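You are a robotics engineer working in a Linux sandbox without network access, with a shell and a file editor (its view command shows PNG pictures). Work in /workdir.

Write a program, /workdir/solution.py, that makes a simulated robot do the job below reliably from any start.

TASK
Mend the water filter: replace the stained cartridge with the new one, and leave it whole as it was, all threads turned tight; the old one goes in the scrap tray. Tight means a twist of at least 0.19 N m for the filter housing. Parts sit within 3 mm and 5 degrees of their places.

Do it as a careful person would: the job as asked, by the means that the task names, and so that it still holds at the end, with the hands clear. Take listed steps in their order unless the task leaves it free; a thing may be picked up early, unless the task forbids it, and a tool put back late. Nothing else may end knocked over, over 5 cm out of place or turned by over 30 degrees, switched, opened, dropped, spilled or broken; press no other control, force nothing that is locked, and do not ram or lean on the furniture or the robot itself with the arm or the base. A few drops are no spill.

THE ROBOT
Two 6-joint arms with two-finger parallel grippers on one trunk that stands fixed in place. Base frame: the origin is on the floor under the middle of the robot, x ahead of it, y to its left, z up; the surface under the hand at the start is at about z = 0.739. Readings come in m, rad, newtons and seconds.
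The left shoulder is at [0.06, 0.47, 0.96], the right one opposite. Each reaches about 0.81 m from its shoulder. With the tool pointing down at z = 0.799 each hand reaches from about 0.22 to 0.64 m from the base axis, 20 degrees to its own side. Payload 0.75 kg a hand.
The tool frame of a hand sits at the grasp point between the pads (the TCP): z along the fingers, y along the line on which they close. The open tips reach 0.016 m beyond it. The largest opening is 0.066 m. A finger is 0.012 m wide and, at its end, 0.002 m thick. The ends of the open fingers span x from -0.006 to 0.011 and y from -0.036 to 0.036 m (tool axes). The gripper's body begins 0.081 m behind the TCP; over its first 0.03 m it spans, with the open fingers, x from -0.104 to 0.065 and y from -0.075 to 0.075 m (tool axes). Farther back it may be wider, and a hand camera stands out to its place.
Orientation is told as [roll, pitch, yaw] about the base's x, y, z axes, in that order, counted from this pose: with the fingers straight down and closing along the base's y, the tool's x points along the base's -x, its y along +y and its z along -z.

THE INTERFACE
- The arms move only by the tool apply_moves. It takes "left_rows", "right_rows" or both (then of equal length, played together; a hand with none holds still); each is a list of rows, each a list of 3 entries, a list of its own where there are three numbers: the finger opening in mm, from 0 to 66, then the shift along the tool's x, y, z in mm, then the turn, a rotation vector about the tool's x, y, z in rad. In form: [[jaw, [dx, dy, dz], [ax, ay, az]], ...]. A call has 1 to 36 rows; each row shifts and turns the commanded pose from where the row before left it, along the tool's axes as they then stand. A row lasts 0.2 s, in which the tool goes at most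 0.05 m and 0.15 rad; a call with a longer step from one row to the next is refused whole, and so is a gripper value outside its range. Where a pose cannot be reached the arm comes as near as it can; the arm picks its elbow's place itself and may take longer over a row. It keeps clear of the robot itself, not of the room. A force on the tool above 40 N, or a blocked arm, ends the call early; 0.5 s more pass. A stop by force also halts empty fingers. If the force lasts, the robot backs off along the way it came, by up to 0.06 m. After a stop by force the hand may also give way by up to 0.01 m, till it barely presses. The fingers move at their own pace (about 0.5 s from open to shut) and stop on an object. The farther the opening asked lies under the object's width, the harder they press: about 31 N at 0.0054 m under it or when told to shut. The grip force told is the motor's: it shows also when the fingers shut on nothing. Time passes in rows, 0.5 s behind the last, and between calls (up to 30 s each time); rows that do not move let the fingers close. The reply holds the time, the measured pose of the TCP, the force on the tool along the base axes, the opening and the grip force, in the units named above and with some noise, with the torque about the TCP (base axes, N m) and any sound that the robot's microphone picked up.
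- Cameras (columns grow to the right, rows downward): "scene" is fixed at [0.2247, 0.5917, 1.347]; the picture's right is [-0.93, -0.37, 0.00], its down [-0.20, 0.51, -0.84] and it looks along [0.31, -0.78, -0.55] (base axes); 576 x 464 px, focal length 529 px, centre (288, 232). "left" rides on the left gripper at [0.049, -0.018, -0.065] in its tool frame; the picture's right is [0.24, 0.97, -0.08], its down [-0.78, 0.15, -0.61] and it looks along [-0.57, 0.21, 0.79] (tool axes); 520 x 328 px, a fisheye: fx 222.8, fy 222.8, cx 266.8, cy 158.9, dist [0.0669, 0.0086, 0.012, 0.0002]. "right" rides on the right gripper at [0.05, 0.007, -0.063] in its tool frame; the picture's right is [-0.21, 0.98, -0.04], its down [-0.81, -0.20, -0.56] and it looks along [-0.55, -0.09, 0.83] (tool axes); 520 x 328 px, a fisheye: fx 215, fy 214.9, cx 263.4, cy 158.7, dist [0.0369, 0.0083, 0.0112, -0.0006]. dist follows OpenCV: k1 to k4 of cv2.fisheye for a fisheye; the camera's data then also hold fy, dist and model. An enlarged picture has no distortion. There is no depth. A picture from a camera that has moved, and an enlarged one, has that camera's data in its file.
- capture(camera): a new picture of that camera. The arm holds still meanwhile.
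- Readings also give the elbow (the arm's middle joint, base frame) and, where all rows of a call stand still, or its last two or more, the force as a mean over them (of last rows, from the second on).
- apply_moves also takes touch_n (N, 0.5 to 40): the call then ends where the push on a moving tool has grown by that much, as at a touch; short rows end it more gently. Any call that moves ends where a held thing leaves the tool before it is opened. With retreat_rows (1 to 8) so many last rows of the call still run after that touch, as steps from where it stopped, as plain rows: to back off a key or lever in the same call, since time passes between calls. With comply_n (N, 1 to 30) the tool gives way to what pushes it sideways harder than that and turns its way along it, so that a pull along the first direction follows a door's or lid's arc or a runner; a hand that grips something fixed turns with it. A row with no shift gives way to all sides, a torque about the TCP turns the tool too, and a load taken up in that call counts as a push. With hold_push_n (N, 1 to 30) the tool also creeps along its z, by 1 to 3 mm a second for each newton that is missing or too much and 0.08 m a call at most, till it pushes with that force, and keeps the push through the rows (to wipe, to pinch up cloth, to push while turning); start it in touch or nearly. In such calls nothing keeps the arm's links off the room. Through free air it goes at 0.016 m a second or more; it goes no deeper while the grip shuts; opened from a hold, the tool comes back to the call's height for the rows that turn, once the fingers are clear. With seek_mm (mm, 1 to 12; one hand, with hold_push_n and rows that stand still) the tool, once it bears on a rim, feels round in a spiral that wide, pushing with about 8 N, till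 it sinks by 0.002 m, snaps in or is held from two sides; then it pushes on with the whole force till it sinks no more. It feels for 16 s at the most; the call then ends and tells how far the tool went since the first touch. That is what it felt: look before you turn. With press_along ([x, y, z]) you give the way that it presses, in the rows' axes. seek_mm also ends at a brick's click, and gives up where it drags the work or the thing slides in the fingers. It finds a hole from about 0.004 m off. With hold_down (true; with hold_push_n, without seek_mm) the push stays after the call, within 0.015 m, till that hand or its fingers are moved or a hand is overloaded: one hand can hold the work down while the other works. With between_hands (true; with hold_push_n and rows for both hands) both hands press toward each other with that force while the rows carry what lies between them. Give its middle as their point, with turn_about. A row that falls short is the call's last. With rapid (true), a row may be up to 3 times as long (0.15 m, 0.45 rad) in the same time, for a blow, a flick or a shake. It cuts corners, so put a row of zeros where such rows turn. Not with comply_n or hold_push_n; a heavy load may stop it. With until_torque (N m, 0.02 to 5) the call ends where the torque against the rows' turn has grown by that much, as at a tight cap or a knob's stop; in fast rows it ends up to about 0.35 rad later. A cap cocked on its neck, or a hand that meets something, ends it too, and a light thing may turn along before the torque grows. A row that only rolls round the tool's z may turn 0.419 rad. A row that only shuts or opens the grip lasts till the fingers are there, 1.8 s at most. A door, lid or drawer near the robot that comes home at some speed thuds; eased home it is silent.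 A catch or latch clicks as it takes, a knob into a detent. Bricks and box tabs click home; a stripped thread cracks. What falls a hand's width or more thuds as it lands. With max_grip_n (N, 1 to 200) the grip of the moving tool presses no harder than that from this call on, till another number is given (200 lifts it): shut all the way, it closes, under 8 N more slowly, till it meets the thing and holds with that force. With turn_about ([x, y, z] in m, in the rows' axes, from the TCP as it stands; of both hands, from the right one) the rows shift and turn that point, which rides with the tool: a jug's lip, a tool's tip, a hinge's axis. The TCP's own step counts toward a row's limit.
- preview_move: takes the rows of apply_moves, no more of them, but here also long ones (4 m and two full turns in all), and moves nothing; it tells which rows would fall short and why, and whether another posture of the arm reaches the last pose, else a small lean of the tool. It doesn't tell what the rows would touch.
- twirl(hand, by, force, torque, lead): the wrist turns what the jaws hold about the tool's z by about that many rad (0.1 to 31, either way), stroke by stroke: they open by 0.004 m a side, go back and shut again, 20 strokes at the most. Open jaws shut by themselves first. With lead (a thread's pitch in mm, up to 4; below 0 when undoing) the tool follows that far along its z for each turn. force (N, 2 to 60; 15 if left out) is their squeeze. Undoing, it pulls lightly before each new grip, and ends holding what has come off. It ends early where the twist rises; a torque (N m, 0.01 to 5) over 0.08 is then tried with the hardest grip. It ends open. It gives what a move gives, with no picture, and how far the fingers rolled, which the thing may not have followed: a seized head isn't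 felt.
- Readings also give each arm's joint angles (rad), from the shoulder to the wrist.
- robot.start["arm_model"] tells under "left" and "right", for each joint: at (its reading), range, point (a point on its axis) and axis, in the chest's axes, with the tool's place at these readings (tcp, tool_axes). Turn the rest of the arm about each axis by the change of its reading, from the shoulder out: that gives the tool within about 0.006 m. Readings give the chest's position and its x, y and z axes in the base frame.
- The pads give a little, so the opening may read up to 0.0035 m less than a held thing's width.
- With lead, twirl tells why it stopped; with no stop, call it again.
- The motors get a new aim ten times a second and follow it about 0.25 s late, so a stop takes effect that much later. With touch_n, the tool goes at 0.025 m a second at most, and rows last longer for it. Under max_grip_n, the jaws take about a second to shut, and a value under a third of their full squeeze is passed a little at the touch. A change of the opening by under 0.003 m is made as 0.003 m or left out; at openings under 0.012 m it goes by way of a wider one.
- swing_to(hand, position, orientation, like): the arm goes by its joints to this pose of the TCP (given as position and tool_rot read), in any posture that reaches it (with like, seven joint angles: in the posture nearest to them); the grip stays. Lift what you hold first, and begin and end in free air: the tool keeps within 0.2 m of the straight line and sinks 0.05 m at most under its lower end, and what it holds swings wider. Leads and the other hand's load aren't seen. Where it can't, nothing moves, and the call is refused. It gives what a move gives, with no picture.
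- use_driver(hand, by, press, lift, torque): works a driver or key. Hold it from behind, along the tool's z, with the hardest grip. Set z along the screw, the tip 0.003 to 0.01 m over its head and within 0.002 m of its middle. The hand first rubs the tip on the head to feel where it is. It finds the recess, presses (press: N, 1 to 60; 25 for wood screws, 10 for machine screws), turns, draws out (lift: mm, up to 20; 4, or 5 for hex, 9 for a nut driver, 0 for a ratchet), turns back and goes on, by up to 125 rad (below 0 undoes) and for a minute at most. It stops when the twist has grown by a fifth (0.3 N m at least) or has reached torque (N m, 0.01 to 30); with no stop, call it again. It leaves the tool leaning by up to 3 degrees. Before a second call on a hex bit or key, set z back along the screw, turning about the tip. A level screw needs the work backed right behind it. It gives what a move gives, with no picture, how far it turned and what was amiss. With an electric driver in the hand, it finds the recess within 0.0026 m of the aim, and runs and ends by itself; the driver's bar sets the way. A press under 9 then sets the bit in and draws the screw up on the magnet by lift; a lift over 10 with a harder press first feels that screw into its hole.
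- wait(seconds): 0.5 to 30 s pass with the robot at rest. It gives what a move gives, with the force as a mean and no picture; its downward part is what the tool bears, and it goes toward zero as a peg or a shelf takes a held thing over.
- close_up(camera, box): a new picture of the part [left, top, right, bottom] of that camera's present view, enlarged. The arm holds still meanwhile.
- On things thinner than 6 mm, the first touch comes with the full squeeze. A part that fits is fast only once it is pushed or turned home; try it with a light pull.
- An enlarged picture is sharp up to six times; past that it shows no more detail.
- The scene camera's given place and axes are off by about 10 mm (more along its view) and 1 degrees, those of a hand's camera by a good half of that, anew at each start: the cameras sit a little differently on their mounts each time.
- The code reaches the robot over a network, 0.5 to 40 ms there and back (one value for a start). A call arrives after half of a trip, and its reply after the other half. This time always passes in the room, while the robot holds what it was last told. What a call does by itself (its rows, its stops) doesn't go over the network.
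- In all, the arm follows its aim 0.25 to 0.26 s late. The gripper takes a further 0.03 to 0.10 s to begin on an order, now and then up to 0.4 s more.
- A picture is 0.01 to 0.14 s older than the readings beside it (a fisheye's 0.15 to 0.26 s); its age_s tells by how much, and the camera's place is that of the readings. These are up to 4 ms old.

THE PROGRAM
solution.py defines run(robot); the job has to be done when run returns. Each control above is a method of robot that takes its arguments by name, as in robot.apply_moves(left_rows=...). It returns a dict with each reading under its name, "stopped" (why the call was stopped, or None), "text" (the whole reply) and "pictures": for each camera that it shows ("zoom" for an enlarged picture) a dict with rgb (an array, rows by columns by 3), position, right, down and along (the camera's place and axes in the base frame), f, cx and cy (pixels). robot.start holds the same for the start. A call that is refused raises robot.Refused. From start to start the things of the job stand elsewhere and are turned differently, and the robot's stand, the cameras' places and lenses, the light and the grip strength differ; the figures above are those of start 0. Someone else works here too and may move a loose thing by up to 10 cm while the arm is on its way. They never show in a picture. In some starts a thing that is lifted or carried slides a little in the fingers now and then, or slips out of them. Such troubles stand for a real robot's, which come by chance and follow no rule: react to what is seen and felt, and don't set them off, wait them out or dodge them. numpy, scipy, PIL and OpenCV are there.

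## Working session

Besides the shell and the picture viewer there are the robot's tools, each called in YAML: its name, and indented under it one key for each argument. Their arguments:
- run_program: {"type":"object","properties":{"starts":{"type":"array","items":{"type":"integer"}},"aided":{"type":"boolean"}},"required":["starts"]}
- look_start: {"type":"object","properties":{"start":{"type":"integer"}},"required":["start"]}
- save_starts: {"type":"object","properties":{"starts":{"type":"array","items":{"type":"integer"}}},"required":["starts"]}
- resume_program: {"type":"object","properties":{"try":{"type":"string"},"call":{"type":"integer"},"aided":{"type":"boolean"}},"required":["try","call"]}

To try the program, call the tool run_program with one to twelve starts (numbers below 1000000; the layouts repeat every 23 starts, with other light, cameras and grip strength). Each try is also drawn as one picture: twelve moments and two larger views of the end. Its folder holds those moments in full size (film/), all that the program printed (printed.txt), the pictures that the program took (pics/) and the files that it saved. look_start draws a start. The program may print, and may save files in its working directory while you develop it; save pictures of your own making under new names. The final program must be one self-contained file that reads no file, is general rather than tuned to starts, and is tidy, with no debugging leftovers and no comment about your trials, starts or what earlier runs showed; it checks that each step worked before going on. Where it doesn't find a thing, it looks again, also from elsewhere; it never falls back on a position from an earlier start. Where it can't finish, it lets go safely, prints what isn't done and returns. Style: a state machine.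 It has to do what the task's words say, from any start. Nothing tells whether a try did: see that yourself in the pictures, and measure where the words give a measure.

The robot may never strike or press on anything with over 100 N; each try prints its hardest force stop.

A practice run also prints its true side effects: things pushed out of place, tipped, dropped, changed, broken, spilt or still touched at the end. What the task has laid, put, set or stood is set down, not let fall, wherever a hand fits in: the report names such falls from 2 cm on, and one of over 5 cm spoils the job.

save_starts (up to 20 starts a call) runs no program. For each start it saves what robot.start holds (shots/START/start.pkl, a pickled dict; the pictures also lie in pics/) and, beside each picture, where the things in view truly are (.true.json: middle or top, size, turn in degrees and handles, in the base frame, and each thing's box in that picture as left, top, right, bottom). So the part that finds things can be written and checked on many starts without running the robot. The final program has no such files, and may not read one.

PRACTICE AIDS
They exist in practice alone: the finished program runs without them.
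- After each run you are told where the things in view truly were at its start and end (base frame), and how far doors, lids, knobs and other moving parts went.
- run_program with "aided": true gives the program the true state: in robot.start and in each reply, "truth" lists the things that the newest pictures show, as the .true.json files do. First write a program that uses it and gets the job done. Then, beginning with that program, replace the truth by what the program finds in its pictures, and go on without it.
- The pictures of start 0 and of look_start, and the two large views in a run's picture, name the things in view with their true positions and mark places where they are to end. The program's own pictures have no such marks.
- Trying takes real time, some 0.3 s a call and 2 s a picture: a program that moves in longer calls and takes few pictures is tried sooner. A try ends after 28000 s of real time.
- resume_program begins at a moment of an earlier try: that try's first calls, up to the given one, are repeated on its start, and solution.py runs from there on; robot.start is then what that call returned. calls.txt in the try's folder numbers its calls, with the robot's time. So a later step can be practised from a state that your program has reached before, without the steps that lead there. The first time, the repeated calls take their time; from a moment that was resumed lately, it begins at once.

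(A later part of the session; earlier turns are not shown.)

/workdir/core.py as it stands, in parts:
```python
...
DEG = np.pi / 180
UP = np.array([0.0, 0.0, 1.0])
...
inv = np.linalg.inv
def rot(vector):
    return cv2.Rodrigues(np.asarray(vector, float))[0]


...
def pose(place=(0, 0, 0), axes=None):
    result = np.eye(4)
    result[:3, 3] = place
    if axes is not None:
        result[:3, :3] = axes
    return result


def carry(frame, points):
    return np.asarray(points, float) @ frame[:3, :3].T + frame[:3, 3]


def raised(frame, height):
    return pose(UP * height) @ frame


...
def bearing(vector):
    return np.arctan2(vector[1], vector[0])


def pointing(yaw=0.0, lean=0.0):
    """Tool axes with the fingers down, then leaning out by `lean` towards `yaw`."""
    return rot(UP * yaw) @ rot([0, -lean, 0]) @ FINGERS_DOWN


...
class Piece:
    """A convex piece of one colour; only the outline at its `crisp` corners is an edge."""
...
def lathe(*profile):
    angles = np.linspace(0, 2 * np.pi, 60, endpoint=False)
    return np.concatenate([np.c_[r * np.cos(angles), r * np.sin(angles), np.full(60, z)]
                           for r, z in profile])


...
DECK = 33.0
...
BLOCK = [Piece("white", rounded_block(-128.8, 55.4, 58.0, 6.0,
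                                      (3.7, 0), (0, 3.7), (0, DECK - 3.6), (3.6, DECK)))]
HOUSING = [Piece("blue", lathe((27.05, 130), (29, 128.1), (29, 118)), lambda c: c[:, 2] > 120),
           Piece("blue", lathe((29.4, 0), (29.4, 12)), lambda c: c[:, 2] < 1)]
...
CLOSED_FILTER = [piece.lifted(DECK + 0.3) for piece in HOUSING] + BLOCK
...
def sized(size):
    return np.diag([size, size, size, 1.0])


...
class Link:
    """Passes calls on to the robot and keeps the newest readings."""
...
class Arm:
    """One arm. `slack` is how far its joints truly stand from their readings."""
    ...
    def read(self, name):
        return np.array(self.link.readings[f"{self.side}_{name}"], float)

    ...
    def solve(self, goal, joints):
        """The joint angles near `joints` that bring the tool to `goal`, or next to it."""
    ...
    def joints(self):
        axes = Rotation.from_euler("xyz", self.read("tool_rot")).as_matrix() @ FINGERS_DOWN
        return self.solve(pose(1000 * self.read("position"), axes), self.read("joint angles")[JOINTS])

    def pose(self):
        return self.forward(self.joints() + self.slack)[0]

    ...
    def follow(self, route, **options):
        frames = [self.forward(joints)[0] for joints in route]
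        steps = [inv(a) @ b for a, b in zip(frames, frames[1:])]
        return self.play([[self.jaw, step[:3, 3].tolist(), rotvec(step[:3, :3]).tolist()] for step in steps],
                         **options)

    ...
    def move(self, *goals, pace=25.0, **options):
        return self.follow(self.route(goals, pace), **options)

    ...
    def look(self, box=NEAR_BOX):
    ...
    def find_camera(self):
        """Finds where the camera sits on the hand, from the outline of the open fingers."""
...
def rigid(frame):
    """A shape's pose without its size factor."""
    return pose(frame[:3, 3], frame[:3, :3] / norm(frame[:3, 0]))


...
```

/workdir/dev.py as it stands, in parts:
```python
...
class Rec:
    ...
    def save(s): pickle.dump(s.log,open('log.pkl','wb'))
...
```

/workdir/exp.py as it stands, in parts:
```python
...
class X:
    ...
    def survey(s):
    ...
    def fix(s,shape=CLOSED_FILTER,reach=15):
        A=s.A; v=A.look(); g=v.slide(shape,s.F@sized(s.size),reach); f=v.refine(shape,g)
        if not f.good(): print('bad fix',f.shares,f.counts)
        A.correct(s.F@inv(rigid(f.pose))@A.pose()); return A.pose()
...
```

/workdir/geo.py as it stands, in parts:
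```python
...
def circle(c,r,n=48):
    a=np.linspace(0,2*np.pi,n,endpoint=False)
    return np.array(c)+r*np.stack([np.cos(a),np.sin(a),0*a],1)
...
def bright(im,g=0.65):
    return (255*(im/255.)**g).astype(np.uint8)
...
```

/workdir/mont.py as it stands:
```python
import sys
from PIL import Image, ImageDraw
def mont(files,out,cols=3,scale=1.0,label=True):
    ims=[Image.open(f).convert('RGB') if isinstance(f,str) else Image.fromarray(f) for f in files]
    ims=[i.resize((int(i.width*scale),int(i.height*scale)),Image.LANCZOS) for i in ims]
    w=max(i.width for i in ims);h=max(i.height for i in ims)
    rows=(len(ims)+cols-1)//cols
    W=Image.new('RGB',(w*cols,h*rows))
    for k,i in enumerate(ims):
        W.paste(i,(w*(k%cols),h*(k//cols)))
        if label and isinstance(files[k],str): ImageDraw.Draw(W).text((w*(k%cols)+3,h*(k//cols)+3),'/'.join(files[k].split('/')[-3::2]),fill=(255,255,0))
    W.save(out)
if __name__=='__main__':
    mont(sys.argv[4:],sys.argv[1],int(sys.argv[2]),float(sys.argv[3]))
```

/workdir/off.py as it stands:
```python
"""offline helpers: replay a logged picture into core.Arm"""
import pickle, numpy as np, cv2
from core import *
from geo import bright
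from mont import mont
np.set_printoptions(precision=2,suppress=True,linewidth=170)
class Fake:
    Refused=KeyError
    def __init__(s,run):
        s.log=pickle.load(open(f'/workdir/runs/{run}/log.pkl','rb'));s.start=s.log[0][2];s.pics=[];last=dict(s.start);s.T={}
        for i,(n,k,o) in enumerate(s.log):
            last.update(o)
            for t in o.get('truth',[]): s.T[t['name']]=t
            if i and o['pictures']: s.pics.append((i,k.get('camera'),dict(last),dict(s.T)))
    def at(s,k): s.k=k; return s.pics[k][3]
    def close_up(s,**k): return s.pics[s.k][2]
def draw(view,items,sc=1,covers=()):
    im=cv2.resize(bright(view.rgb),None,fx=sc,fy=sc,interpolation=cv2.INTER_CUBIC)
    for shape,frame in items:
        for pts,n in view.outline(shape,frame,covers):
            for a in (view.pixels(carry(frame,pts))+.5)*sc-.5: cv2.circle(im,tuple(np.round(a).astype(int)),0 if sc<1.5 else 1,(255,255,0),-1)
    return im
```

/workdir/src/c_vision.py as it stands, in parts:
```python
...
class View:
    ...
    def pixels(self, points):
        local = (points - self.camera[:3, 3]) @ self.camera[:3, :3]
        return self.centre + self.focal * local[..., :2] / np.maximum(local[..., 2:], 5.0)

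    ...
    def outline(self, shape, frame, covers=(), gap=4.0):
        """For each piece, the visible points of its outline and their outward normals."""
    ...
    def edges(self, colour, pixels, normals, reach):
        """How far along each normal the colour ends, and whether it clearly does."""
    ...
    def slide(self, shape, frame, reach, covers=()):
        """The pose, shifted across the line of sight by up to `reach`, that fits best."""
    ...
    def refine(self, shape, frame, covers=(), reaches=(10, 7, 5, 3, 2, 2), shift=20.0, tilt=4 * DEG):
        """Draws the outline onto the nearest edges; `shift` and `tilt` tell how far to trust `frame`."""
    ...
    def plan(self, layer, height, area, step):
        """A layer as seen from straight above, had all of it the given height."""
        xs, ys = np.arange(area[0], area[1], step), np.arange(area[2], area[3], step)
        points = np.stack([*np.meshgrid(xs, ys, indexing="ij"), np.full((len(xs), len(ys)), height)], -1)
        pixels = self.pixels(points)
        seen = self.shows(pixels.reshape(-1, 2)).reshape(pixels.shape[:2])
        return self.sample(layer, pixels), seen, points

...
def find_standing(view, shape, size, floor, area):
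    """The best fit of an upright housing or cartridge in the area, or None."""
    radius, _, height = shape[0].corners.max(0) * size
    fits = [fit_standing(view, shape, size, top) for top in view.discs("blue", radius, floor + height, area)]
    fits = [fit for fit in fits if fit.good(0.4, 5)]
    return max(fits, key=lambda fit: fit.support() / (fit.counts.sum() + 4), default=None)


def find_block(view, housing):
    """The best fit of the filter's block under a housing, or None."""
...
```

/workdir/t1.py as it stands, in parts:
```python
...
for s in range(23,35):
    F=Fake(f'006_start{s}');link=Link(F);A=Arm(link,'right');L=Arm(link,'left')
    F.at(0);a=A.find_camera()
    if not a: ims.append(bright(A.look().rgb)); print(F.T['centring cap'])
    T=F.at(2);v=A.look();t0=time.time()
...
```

View /tmp/a.png

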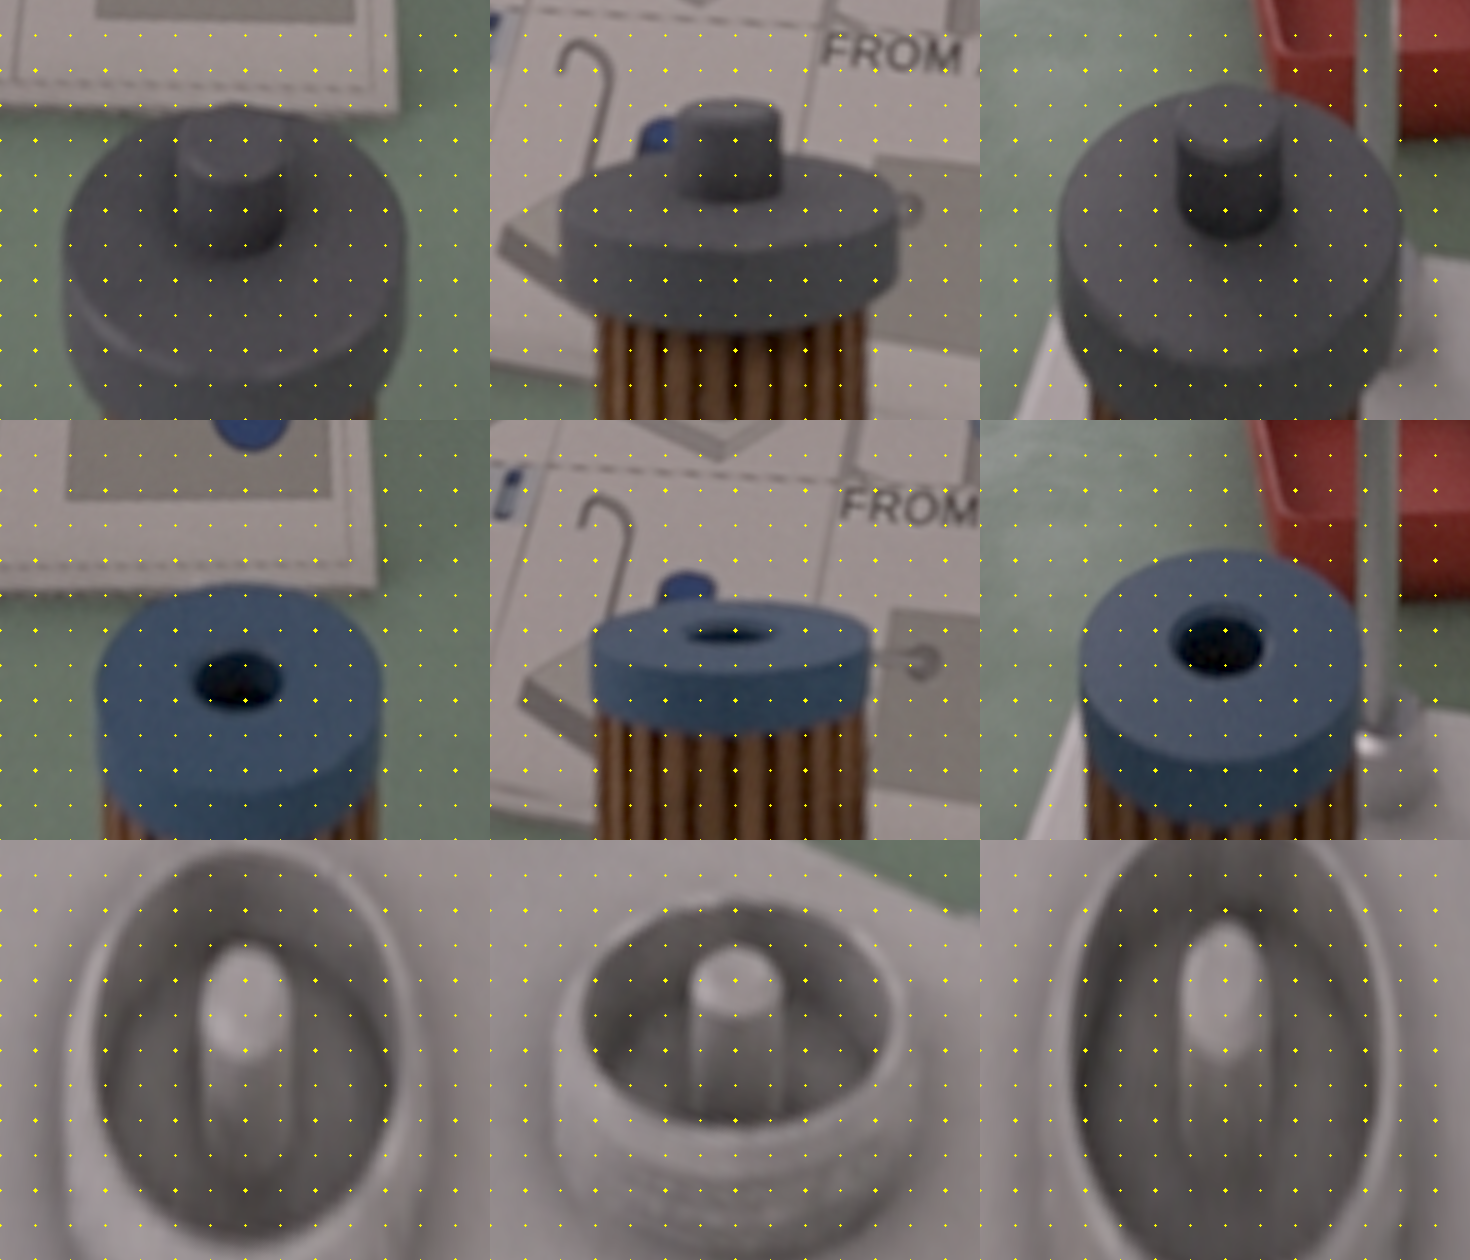

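```bash
cd /workdir && cat > solution.py <<'E'
import sys; sys.path.insert(0,'/workdir')
from exp import *
def run(robot):
    x=X(robot);A=x.A
    try:
        x.survey();x.fix();S=x.size;O=x.F[:3,3]
        top=O+UP*163.3*S;yaw=bearing(top-A.shoulder);R=pointing(yaw)
        def wiggle(tag):
            w=np.array([2,3.5,-2,2.5,2.5,3])*DEG
            for s in (-1,1,-1,1):
                q=A.joints();A.follow([q+s*w*k for k in (0,.3,.6,.8,.9,.97,1,1)]);lost=(s*w-(A.joints()-q))*s*np.sign(w)
                print(tag,lost/DEG)
            return lost/2,np.sign(w)
        A.move(pose((300,-300,O[2]+220),R));wiggle('near')
        A.move(pose(top+UP*45,R));band,d=wiggle('top')
        lead=band*d
        rng=np.random.default_rng(1)
        g0=pose(top+UP*35,R)
        def go(goal,n=4,k=.9):
            nonlocal lead
            q=A.joints();g=A.solve(goal,q+A.slack)-A.slack;dq=g-q
            want=np.where(abs(dq)>.04*DEG,np.sign(dq)*band,lead)
            ex=(want-lead)*k
            A.follow([q]+[q+ex+dq*t for t in np.linspace(0,1,n)]+[g+ex])
            lead=np.clip(lead+ex+dq-(A.joints()-q),-band,band)
            return dq,A.joints()-g
        for i in range(16):
            goal=pose(rng.normal(0,2,3))@g0
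            dq,e=go(goal);p=A.pose();r=(inv(goal)@p);f=inv(goal)@x.fix()
            print('dq',dq/DEG,'e',e/DEG,'read',carry(r,UP*100)-UP*100,'seen',carry(f,UP*100)-UP*100)
    finally: x.rb.save()
E
```

```text
(no output)
```

run_program:
  starts: [46,50]
  aided: true

```text
start 46: the program ran to its end; ended at 59 s after 56 calls; force stops 0; side effects: none; picture: runs/010_start46/film.png
truly, at the start (base frame, m): new cartridge middle [0.537, -0.31, 0.793], turned -6.0 degrees; filter housing middle [0.458, -0.142, 0.838], turned -104.0 degrees; stained cartridge middle [0.458, -0.142, 0.826], turned -104.0 degrees; scrap top [0.566, 0.132, 0.743], turned -92.0 degrees; water filter middle [0.481, -0.087, 0.835], turned -104.0 degrees; scrap tray middle [0.566, 0.132, 0.757], turned -92.0 degrees; top nut middle [0.442, 0.422, 0.749], turned -125.0 degrees
truly, at the end (base frame, m): new cartridge middle [0.537, -0.31, 0.793], turned -6.0 degrees; filter housing middle [0.458, -0.142, 0.838], turned -104.0 degrees; stained cartridge middle [0.458, -0.142, 0.826], turned -104.0 degrees; scrap top [0.566, 0.132, 0.743], turned -92.0 degrees; water filter middle [0.481, -0.087, 0.835], turned -104.0 degrees; scrap tray middle [0.566, 0.132, 0.757], turned -92.0 degrees; leaflet middle [0.777, 0.004, 0.865], turned -92.0 degrees; top nut middle [0.442, 0.422, 0.749], turned -125.0 degrees; thrust collar middle [0.505, 0.472, 0.745], turned -133.0 degrees; crank grip middle [0.603, 0.41, 0.757], turned -73.0 degrees
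ck [ 0.    0.04  0.9  -1.08  0.5   3.59] true [0.458, -0.142] 0.739 -104.0 0.9990917347865578 new [ 527.57 -306.79  742.91]
near [-0.35 -0.44 -0.36  0.33 -0.03 -0.39]
near [0.12 1.   0.74 0.19 0.54 0.08]
near [0.29 0.86 0.64 0.3  0.61 0.2 ]
near [0.38 0.82 0.73 0.32 0.49 0.45]
top [0.32 2.55 1.86 0.35 0.93 0.2 ]
top [0.26 2.07 1.29 0.41 0.9  0.13]
top [0.18 1.93 0.94 0.31 0.51 0.14]
top [0.19 1.87 1.02 0.44 0.48 0.02]
dq [ 0.16  0.16  1.24  0.25 -1.81 -0.07] e [ 0.33  0.01  0.31 -0.16 -0.31  0.17] read [0.27 2.11 1.66] seen [0.97 1.61 1.65]
dq [ 0.04 -0.53  0.56  0.05 -0.13  0.21] e [-0.04  0.17  0.07  0.06 -0.13 -0.18] read [0.15 0.   1.87] seen [-0.01  0.14  1.93]
dq [-0.12  0.03 -0.4  -0.1   0.3   0.03] e [ 0.04 -0.27  0.01  0.01 -0.08  0.08] read [-0.97  0.4  -2.4 ] seen [-1.06  0.39 -2.46]
dq [-0.27  0.46 -0.39  0.02  0.35 -0.25] e [-0.21 -0.24 -0.06 -0.06 -0.11 -0.34] read [-1.45 -2.18 -2.48] seen [-1.24 -2.11 -2.6 ]
dq [ 0.29 -0.03  0.95  0.1  -0.5   0.32] e [-0.26  0.22 -0.    0.14 -0.01 -0.05] read [ 0.47 -1.57  1.99] seen [ 0.08 -1.59  2.24]
dq [ 0.11  0.16 -0.78 -0.15  0.37 -0.13] e [-0.11  0.29 -0.39  0.15  0.35  0.14] read [ 0.16 -0.21  0.55] seen [ 0.29 -0.18  0.49]
dq [ 0.25 -0.9   1.34 -0.15 -0.73  0.05] e [ 0.1   0.11  0.02 -0.07 -0.09  0.15] read [-0.09  0.5   1.06] seen [0.22 0.39 1.15]
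dq [ 0.13  0.49 -1.46  0.04  0.9   0.13] e [ 0.11  0.06 -0.35 -0.03  0.31 -0.27] read [-0.34  0.84 -1.3 ] seen [-0.31  0.87 -1.34]
dq [-0.31 -1.69  3.63  0.02 -1.91  0.03] e [ 0.32 -0.03  0.18 -0.21 -0.02  0.21] read [0.94 1.76 0.67] seen [0.58 1.82 0.65]
dq [-0.31  1.33 -2.58  0.24  1.12 -0.17] e [-0.2  -0.27  0.29  0.29  0.02 -0.25] read [ 1.26 -0.31 -0.86] seen [ 1.47 -0.24 -0.9 ]
dq [-0.45  0.85 -1.07 -0.18  0.15 -0.43] e [ 0.04  0.42 -0.68 -0.17  0.42  0.6 ] read [-0.92 -0.55  0.23] seen [-1.09 -0.48  0.01]
dq [ 0.36 -0.02 -0.37  0.01  0.23 -0.12] e [-0.2   0.07 -0.49  0.03  0.19 -0.23] read [-1.78 -1.7  -1.96] seen [-1.66 -1.74 -1.89]
dq [ 0.16 -1.59  3.31  0.   -1.48  0.07] e [-0.07 -0.08  0.33  0.06 -0.38 -0.33] read [-0.11 -0.34  1.02] seen [-0.43 -0.78  1.21]
dq [ 0.09  0.41 -0.6  -0.03  0.32  0.35] e [-0.02 -0.14  0.06 -0.03 -0.04 -0.2 ] read [-0.19 -0.35 -0.98] seen [ 0.07 -0.08 -0.8 ]
dq [ 0.09  0.18 -0.39 -0.02  0.34  0.27] e [ 0.   -0.01  0.01  0.01 -0.14 -0.17] read [-0.71  0.1  -0.02] seen [-0.61  0.42 -0.16]
dq [ 0.11  0.41 -0.52 -0.02  0.25  0.29] e [ 0.07  0.37 -0.65  0.02  0.71  0.43] read [ 0.61  0.78 -0.1 ] seen [ 0.77  0.49 -0.18]

start 50: the program crashed; ended at 13 s after 13 calls; force stops 0; side effects: none; picture: runs/010_start50/film.png
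truly, at the start (base frame, m): new cartridge middle [0.551, -0.317, 0.797], turned -87.0 degrees; filter housing middle [0.43, -0.136, 0.847], turned -104.0 degrees; stained cartridge middle [0.43, -0.136, 0.833], turned -104.0 degrees; scrap top [0.546, 0.155, 0.742], turned -92.0 degrees; water filter middle [0.455, -0.074, 0.843], turned -104.0 degrees; scrap tray middle [0.546, 0.155, 0.756], turned -92.0 degrees
truly, at the end (base frame, m): new cartridge middle [0.551, -0.317, 0.797], turned -87.0 degrees; filter housing middle [0.43, -0.136, 0.847], turned -104.0 degrees; stained cartridge middle [0.43, -0.136, 0.833], turned -104.0 degrees; scrap top [0.546, 0.155, 0.742], turned -92.0 degrees; water filter middle [0.455, -0.074, 0.843], turned -104.0 degrees; scrap tray middle [0.546, 0.155, 0.756], turned -92.0 degrees; leaflet middle [0.779, -0.044, 0.866], turned -97.0 degrees; thrust collar middle [0.475, 0.477, 0.743], turned -125.0 degrees; top nut middle [0.539, 0.444, 0.747], turned -51.0 degrees
Traceback (most recent call last):
  File "solution.py", line 6, in run
    x.survey();x.fix();S=x.size;O=x.F[:3,3]
    ~~~~~~~~^^
  File "/workdir/exp.py", line 26, in survey
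    g=h.pose@pose(-UP*DECK,rot(UP*(bearing(F[:3,0])-bearing(h.pose[:3,0]))))
      ^^^^^^
AttributeError: 'NoneType' object has no attribute 'pose'
```

```bash
cd /workdir && cat runs/010_start46/printed.txt; head -9 runs/010_start50/printed.txt
```

```text
F [ 455.85 -143.36  731.49] -103.20393120724395 size 1.0056185606363512 slack [ 0.    0.04  0.9  -1.08  0.5   3.59] true [0.458, -0.142] 0.739 -104.0 0.9990917347865578 new [ 527.57 -306.79  742.91]
near [-0.35 -0.44 -0.36  0.33 -0.03 -0.39]
near [0.12 1.   0.74 0.19 0.54 0.08]
near [0.29 0.86 0.64 0.3  0.61 0.2 ]
near [0.38 0.82 0.73 0.32 0.49 0.45]
top [0.32 2.55 1.86 0.35 0.93 0.2 ]
top [0.26 2.07 1.29 0.41 0.9  0.13]
top [0.18 1.93 0.94 0.31 0.51 0.14]
top [0.19 1.87 1.02 0.44 0.48 0.02]
dq [ 0.16  0.16  1.24  0.25 -1.81 -0.07] e [ 0.33  0.01  0.31 -0.16 -0.31  0.17] read [0.27 2.11 1.66] seen [0.97 1.61 1.65]
dq [ 0.04 -0.53  0.56  0.05 -0.13  0.21] e [-0.04  0.17  0.07  0.06 -0.13 -0.18] read [0.15 0.   1.87] seen [-0.01  0.14  1.93]
dq [-0.12  0.03 -0.4  -0.1   0.3   0.03] e [ 0.04 -0.27  0.01  0.01 -0.08  0.08] read [-0.97  0.4  -2.4 ] seen [-1.06  0.39 -2.46]
dq [-0.27  0.46 -0.39  0.02  0.35 -0.25] e [-0.21 -0.24 -0.06 -0.06 -0.11 -0.34] read [-1.45 -2.18 -2.48] seen [-1.24 -2.11 -2.6 ]
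dq [ 0.29 -0.03  0.95  0.1  -0.5   0.32] e [-0.26  0.22 -0.    0.14 -0.01 -0.05] read [ 0.47 -1.57  1.99] seen [ 0.08 -1.59  2.24]
dq [ 0.11  0.16 -0.78 -0.15  0.37 -0.13] e [-0.11  0.29 -0.39  0.15  0.35  0.14] read [ 0.16 -0.21  0.55] seen [ 0.29 -0.18  0.49]
dq [ 0.25 -0.9   1.34 -0.15 -0.73  0.05] e [ 0.1   0.11  0.02 -0.07 -0.09  0.15] read [-0.09  0.5   1.06] seen [0.22 0.39 1.15]
dq [ 0.13  0.49 -1.46  0.04  0.9   0.13] e [ 0.11  0.06 -0.35 -0.03  0.31 -0.27] read [-0.34  0.84 -1.3 ] seen [-0.31  0.87 -1.34]
dq [-0.31 -1.69  3.63  0.02 -1.91  0.03] e [ 0.32 -0.03  0.18 -0.21 -0.02  0.21] read [0.94 1.76 0.67] seen [0.58 1.82 0.65]
dq [-0.31  1.33 -2.58  0.24  1.12 -0.17] e [-0.2  -0.27  0.29  0.29  0.02 -0.25] read [ 1.26 -0.31 -0.86] seen [ 1.47 -0.24 -0.9 ]
dq [-0.45  0.85 -1.07 -0.18  0.15 -0.43] e [ 0.04  0.42 -0.68 -0.17  0.42  0.6 ] read [-0.92 -0.55  0.23] seen [-1.09 -0.48  0.01]
dq [ 0.36 -0.02 -0.37  0.01  0.23 -0.12] e [-0.2   0.07 -0.49  0.03  0.19 -0.23] read [-1.78 -1.7  -1.96] seen [-1.66 -1.74 -1.89]
dq [ 0.16 -1.59  3.31  0.   -1.48  0.07] e [-0.07 -0.08  0.33  0.06 -0.38 -0.33] read [-0.11 -0.34  1.02] seen [-0.43 -0.78  1.21]
dq [ 0.09  0.41 -0.6  -0.03  0.32  0.35] e [-0.02 -0.14  0.06 -0.03 -0.04 -0.2 ] read [-0.19 -0.35 -0.98] seen [ 0.07 -0.08 -0.8 ]
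dq [ 0.09  0.18 -0.39 -0.02  0.34  0.27] e [ 0.   -0.01  0.01  0.01 -0.14 -0.17] read [-0.71  0.1  -0.02] seen [-0.61  0.42 -0.16]
dq [ 0.11  0.41 -0.52 -0.02  0.25  0.29] e [ 0.07  0.37 -0.65  0.02  0.71  0.43] read [ 0.61  0.78 -0.1 ] seen [ 0.77  0.49 -0.18]
Traceback (most recent call last):
  File "solution.py", line 6, in run
    x.survey();x.fix();S=x.size;O=x.F[:3,3]
    ~~~~~~~~^^
  File "/workdir/exp.py", line 26, in survey
```

```bash
cd /workdir && cat > t3.py <<'E'
from off import *
F=Fake('009_start0')
def crop(F,k,x,y,w=200,h=130,sc=3): return cv2.resize(bright(F.pics[k][2]['pictures']['zoom']['rgb'])[y:y+h,x:x+w],None,fx=sc,fy=sc,interpolation=cv2.INTER_CUBIC)
G=Fake('010_start50')
mont([crop(F,k,130,190) for k in (11,14,15,16,17,18,19,20)]+[crop(G,-1,0,0,520,520,.75)],'/tmp/a.png',3,1)
E
python t3.py
```

```text
(no output)
```

View /tmp/a.png

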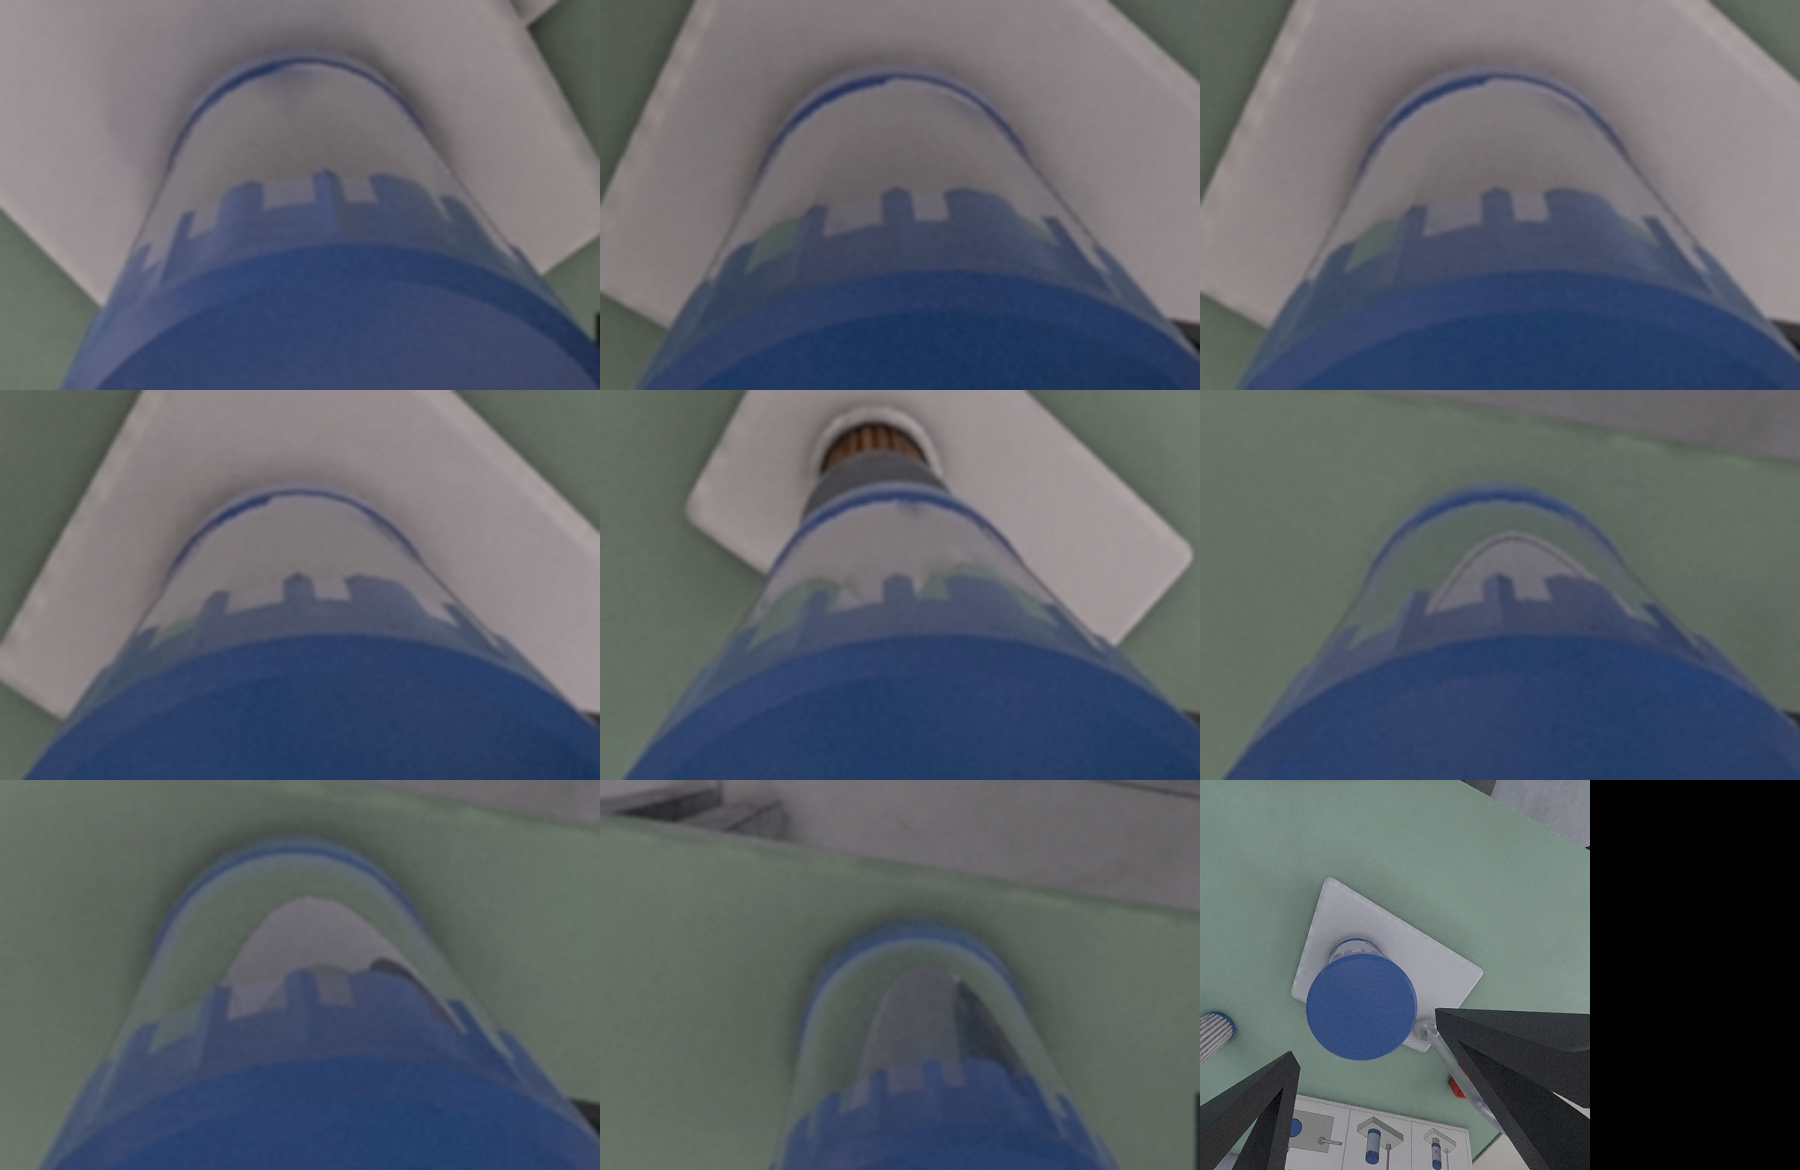

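```bash
cd /workdir && cat > t3.py <<'E'
from off import *
F=Fake('009_start0');link=Link(F);A=Arm(link,'right')
F.at(0);A.find_camera();A.slack=np.array([0,.41,.22,-.81,.84,2.69])*DEG
P=pose((455.57,-140.73,732.19),rot(UP*-102.85*DEG))@sized(1.004)
def off(v,shape,fr,i,reach=4,covers=()):
    pts,n=v.outline(shape,fr,covers)[i];o,c=v.edges(shape[i].colour,v.pixels(carry(fr,pts)),n,reach);return (round(float(np.median(o[c])),2),round(float(np.std(o[c])),2),int(c.sum()),len(c)) if c.any() else None
TB=[CLOSED_FILTER[0]]+BLOCK
for k in range(3,13):
    F.at(k);v=A.look();g=v.slide(TB,P,20);f=v.refine(TB,g)
    print(k,f.shares,[off(v,[TB[0],Piece('blue',lathe((29.4,DECK+.3+z)))],f.pose,1) for z in (6,9,12,15)])
print('cart')
for r in (19.3,19.5,19.75,20):
  for h in (138.5,139.8,141):
    sh=[Piece('blue',lathe((r,h),(r,h-8)),lambda c:c[:,2]>h-1)]+BLOCK;o=[]
    for k in (33,34,35,36,37,40):
        F.at(k);v=A.look();g=v.slide(sh,P,20);f=v.refine(sh,g);o.append(off(v,sh,f.pose,0,2)[:2])
    print(r,h,o)
print('cap')
for r in (23.7,24,24.3):
  for h in (142.5,143.5,144.5):
    sh=[Piece('dark',lathe((r-.6,h),(r,h-.6),(r,h-11.5)))]+BLOCK;o=[]
    for k in (21,22,23,24,25,27):
        F.at(k);v=A.look();g=v.slide(sh,P,20);f=v.refine(sh,g);o.append(off(v,sh,f.pose,0,2)[:2])
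    print(r,h,o)
print(F.T['new cartridge'],F.T['centring cap'],F.T['stained cartridge'],F.T['filter housing'])
for s in range(23,35):
    T=Fake(f'006_start{s}').T;t=T['scrap tray'];l=T.get('leaflet',t)
    print(s,t['centre'],t['size'],t['yaw'],'leaf',l['centre'],l['size'],l['yaw'],'h',T['filter housing']['centre'][:2],T['water filter']['yaw'],'new',T['new cartridge']['centre'][:2],T['new cartridge']['size'])
E
python t3.py
```

```text
3 [1.   0.98] [(1.37, 0.55, 24, 34), (1.84, 0.64, 24, 33), (1.96, 0.94, 23, 34), (1.71, 0.95, 18, 33)]
4 [1.   0.97] [(1.86, 0.78, 28, 52), (2.32, 1.15, 27, 52), (1.8, 0.95, 18, 53), (1.87, 0.84, 14, 53)]
5 [1.   0.99] [(1.32, 0.72, 27, 39), (1.48, 0.79, 27, 39), (1.58, 1.02, 26, 38), (1.82, 1.45, 22, 39)]
6 [1.   0.98] [(0.62, 1.18, 24, 25), (0.74, 0.96, 23, 25), (0.92, 1.02, 24, 25), (1.1, 1.33, 24, 25)]
7 [1.   0.98] [(0.63, 0.52, 23, 24), (0.73, 1.11, 24, 25), (0.91, 0.53, 23, 25), (1.14, 0.74, 22, 24)]
8 [1.   0.96] [(0.74, 0.45, 26, 30), (1.04, 0.31, 27, 30), (1.33, 0.18, 26, 30), (1.49, 0.48, 26, 30)]
9 [1.   0.97] [(0.75, 1.03, 25, 28), (1.0, 0.37, 26, 28), (1.13, 1.0, 25, 28), (1.26, 0.46, 26, 28)]
10 [1.   0.96] [(0.7, 0.85, 27, 30), (1.01, 1.05, 27, 29), (1.18, 1.0, 26, 30), (1.41, 1.03, 27, 30)]
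11 [1.   0.99] [(0.61, 1.04, 34, 41), (0.93, 0.99, 34, 41), (1.06, 0.95, 32, 41), (1.3, 1.44, 34, 41)]
12 [1.   0.85] [(0.81, 1.56, 34, 43), (1.08, 1.39, 32, 43), (1.69, 1.39, 33, 43), (2.01, 1.41, 34, 43)]
cart
19.3 138.5 [(0.1, 0.56), (0.14, 0.52), (0.19, 0.66), (0.22, 0.6), (0.3, 0.76), (0.16, 0.71)]
19.3 139.8 [(0.11, 0.53), (0.0, 0.51), (0.11, 0.6), (0.35, 0.64), (0.37, 0.69), (0.07, 0.32)]
19.3 141 [(0.13, 0.47), (0.02, 0.46), (0.08, 0.53), (0.23, 0.33), (0.14, 0.35), (0.07, 0.3)]
19.5 138.5 [(0.11, 0.42), (0.13, 0.3), (0.27, 0.41), (0.35, 0.62), (0.29, 0.63), (0.05, 0.3)]
19.5 139.8 [(0.15, 0.36), (0.01, 0.33), (0.12, 0.42), (0.19, 0.3), (0.15, 0.38), (0.15, 0.4)]
19.5 141 [(0.15, 0.31), (0.0, 0.27), (0.05, 0.35), (0.05, 0.15), (0.03, 0.22), (-0.01, 0.32)]
19.75 138.5 [(0.07, 0.26), (0.11, 0.16), (0.13, 0.28), (0.11, 0.24), (0.14, 0.36), (0.19, 0.51)]
19.75 139.8 [(0.09, 0.22), (0.04, 0.15), (-0.01, 0.29), (0.03, 0.12), (0.0, 0.22), (0.04, 0.19)]
19.75 141 [(0.04, 0.2), (-0.03, 0.13), (-0.09, 0.27), (-0.1, 0.26), (-0.15, 0.37), (-0.08, 0.18)]
20 138.5 [(-0.05, 0.18), (0.02, 0.24), (-0.03, 0.27), (0.01, 0.15), (0.0, 0.23), (0.08, 0.28)]
20 139.8 [(-0.11, 0.21), (-0.0, 0.22), (-0.12, 0.29), (-0.1, 0.35), (-0.14, 0.54), (-0.12, 0.2)]
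20 141 [(-0.15, 0.26), (-0.17, 0.17), (-0.2, 0.42), (-0.31, 0.57), (-0.2, 0.55), (-0.04, 0.2)]
cap
23.7 142.5 [(0.14, 0.51), (0.08, 0.59), (0.2, 0.41), (0.06, 0.31), (0.09, 0.17), (0.03, 0.23)]
23.7 143.5 [(0.04, 0.56), (-0.01, 0.58), (-0.03, 0.44), (-0.03, 0.25), (-0.03, 0.24), (-0.05, 0.24)]
23.7 144.5 [(-0.02, 0.45), (0.08, 0.52), (-0.19, 0.42), (-0.14, 0.32), (-0.16, 0.19), (-0.07, 0.24)]
24 142.5 [(-0.1, 0.48), (0.04, 0.36), (-0.09, 0.37), (-0.09, 0.25), (-0.11, 0.32), (-0.05, 0.22)]
24 143.5 [(-0.13, 0.57), (-0.05, 0.35), (-0.33, 0.43), (-0.19, 0.36), (-0.19, 0.22), (-0.07, 0.22)]
24 144.5 [(-0.2, 0.57), (-0.07, 0.55), (-0.5, 0.49), (-0.44, 0.62), (-0.12, 0.31), (-0.03, 0.23)]
24.3 142.5 [(-0.15, 0.64), (-0.07, 0.75), (-0.28, 0.55), (-0.2, 0.37), (-0.17, 0.2), (-0.07, 0.23)]
24.3 143.5 [(-0.31, 0.7), (-0.16, 0.63), (-0.48, 0.47), (-0.48, 0.82), (-0.28, 0.54), (-0.04, 0.24)]
24.3 144.5 [(-0.37, 0.85), (-0.13, 0.87), (-0.76, 0.51), (-0.28, 0.82), (-0.05, 0.21), (-0.04, 0.25)]
{'name': 'new cartridge', 'centre': [0.537, -0.31, 0.793], 'size': [0.04, 0.039, 0.107], 'yaw': -6.0, 'tilt': 0, 'foot_top_z': [0.739, 0.846]} {'name': 'centring cap', 'centre': [0.301, -0.217, 0.75], 'size': [0.048, 0.048, 0.022], 'yaw': -98.0, 'tilt': 0, 'foot_top_z': [0.739, 0.762]} {'name': 'stained cartridge', 'centre': [0.316, -0.02, 0.793], 'size': [0.04, 0.039, 0.107], 'yaw': -83.0, 'tilt': 0, 'foot_top_z': [0.739, 0.846]} {'name': 'filter housing', 'centre': [0.341, -0.326, 0.804], 'size': [0.059, 0.059, 0.13], 'yaw': -8.0, 'tilt': 0, 'foot_top_z': [0.739, 0.869]}
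23 [0.566, 0.132, 0.757] [0.16, 0.125, 0.035] -92.0 leaf [0.566, 0.132, 0.757] [0.16, 0.125, 0.035] -92.0 h [0.458, -0.142] -104.0 new [0.537, -0.31] [0.04, 0.039, 0.107]
24 [0.447, 0.217, 0.76] [0.162, 0.127, 0.038] -90.0 leaf [0.447, 0.217, 0.76] [0.162, 0.127, 0.038] -90.0 h [0.463, -0.073] -92.0 new [0.459, -0.201] [0.041, 0.04, 0.11]
25 [0.432, 0.159, 0.755] [0.176, 0.124, 0.037] -95.0 leaf [0.432, 0.159, 0.755] [0.176, 0.124, 0.037] -95.0 h [0.45, -0.116] -67.0 new [0.56, -0.259] [0.04, 0.039, 0.107]
26 [0.489, 0.16, 0.751] [0.181, 0.12, 0.036] -81.0 leaf [0.613, -0.211, 0.858] [0.398, 0.183, 0.252] -88.0 h [0.371, -0.132] -92.0 new [0.281, -0.221] [0.04, 0.039, 0.107]
27 [0.546, 0.155, 0.756] [0.174, 0.115, 0.036] -92.0 leaf [0.546, 0.155, 0.756] [0.174, 0.115, 0.036] -92.0 h [0.43, -0.136] -104.0 new [0.551, -0.317] [0.044, 0.043, 0.119]
28 [0.443, 0.188, 0.748] [0.165, 0.118, 0.034] -79.0 leaf [0.666, 0.066, 0.866] [0.427, 0.196, 0.27] -93.0 h [0.382, -0.095] -102.0 new [0.459, -0.221] [0.043, 0.042, 0.117]
29 [0.62, 0.22, 0.753] [0.162, 0.118, 0.035] -95.0 leaf [0.62, 0.22, 0.753] [0.162, 0.118, 0.035] -95.0 h [0.458, -0.097] -90.0 new [0.42, -0.335] [0.04, 0.039, 0.107]
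30 [0.497, 0.196, 0.758] [0.159, 0.114, 0.037] -82.0 leaf [0.717, 0.037, 0.882] [0.451, 0.207, 0.285] -83.0 h [0.414, -0.119] -86.0 new [0.457, -0.209] [0.039, 0.038, 0.104]
31 [0.539, 0.22, 0.748] [0.161, 0.121, 0.037] -95.0 leaf [0.539, 0.22, 0.748] [0.161, 0.121, 0.037] -95.0 h [0.426, -0.069] -107.0 new [0.425, -0.164] [0.038, 0.038, 0.103]
32 [0.628, 0.116, 0.757] [0.175, 0.126, 0.034] -100.0 leaf [0.628, 0.116, 0.757] [0.175, 0.126, 0.034] -100.0 h [0.447, -0.127] -110.0 new [0.44, -0.335] [0.04, 0.039, 0.108]
33 [0.56, 0.241, 0.766] [0.169, 0.112, 0.033] -102.0 leaf [0.56, 0.241, 0.766] [0.169, 0.112, 0.033] -102.0 h [0.431, -0.064] -99.0 new [0.284, -0.213] [0.044, 0.043, 0.118]
34 [0.529, 0.176, 0.753] [0.158, 0.12, 0.033] -83.0 leaf [0.529, 0.176, 0.753] [0.158, 0.12, 0.033] -83.0 h [0.434, -0.108] -100.0 new [0.482, -0.308] [0.041, 0.04, 0.109]
```

```bash
cd /workdir && cat > t3.py <<'E'
from off import *
ims=[]
for s in range(23,35):
    F=Fake(f'006_start{s}');link=Link(F);A=Arm(link,'right');L=Arm(link,'left')
    F.at(0);A.find_camera();T=F.at(2);v=A.look();size=F.T['filter housing']['size'][2]/.13
    h=find_standing(v,HOUSING,size,740+34,(200,700,-420,150));b=find_block(v,h.pose)
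    P=pose((*(1000*np.array(F.T['filter housing']['centre'][:2])),1000*F.T['water filter']['foot_top_z'][0]),rot(UP*F.T['water filter']['yaw']*DEG))
    v.camera=P@inv(rigid(b.pose))@v.camera
    im=np.stack([v.plan(v.rgb[...,c],P[2,3],(150,750,-550,350),2)[0] for c in range(3)],-1);seen=v.plan(v.rgb[...,0],P[2,3],(150,750,-550,350),2)[1]
    im=bright(im*seen[...,None])[::-1,::-1].copy()
    for x in range(200,750,100):
        for y in range(-500,350,100): cv2.circle(im,((350-y)//2,(750-x)//2),3 if y==0 else 1,(255,255,0),-1)
    ims.append(im)
mont(ims,'/tmp/a.png',3,1)
E
python t3.py
```

```text
(no output)
```

View /tmp/a.png

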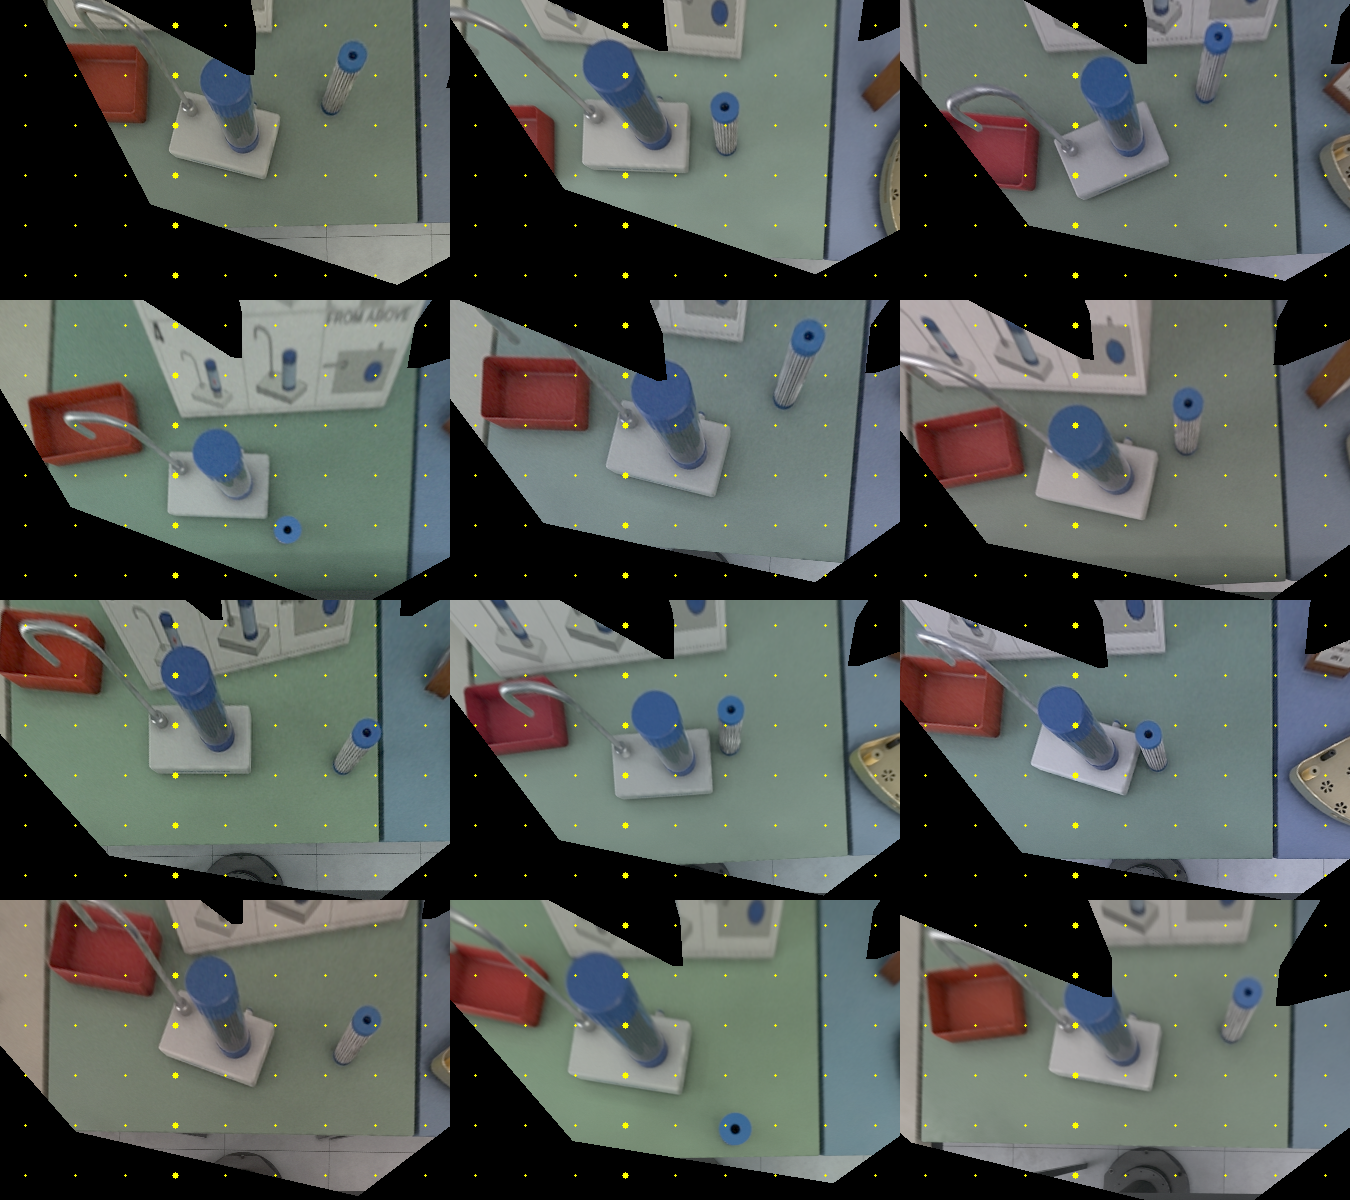

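```bash
cd /workdir && cat > solution.py <<'E'
import sys; sys.path.insert(0,'/workdir')
from exp import *
def run(robot):
    x=X(robot);A=x.A;L=x.L
    try:
        print(A.limits,A.axes.round(1))
        L.move(pose((340,220,1060),pointing(-0.3,0.3)))
        A.move(pose((430,-130,980),pointing(.74)))
        w=np.array([.07,.15,-.12,.07,.07,.07])*DEG
        q0=A.joints()
        for s in (1,-1):
            for i in range(24):
                q=A.joints();A.follow([q,q+s*w]);print(s,i,(A.joints()-q0)/DEG,A.read('force'),A.read('torque'))
        A.move(pose((330,-100,1050),pointing(.9,.2)))
        L.move(pose((300,330,1120),pointing(-0.5,0.1)))
        p=np.array([348,68,1045.]);yaw=bearing(p-A.shoulder);q=A.joints();g=q.copy()
        for l in np.linspace(0,np.pi/2,10):
            g[3]=g[5]=0;g=A.solve(pose(p,pointing(yaw,l)),g)
        print(q,g);r=A.follow([q+(g-q)*t for t in np.linspace(0,1,20)]);print(r['text'],A.joints())
        c=carry(A.pose(),UP*48);h=pose(c+UP*70,pointing(yaw))
        r=L.move(h);print(r['text']);L.look();r=L.move(raised(h,-70),pace=8);print(r['text'],L.pose()[:3,3]-c);L.look();x.rb.capture(camera='scene')
    finally: x.rb.save()
E
```

```text
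(no output)
```

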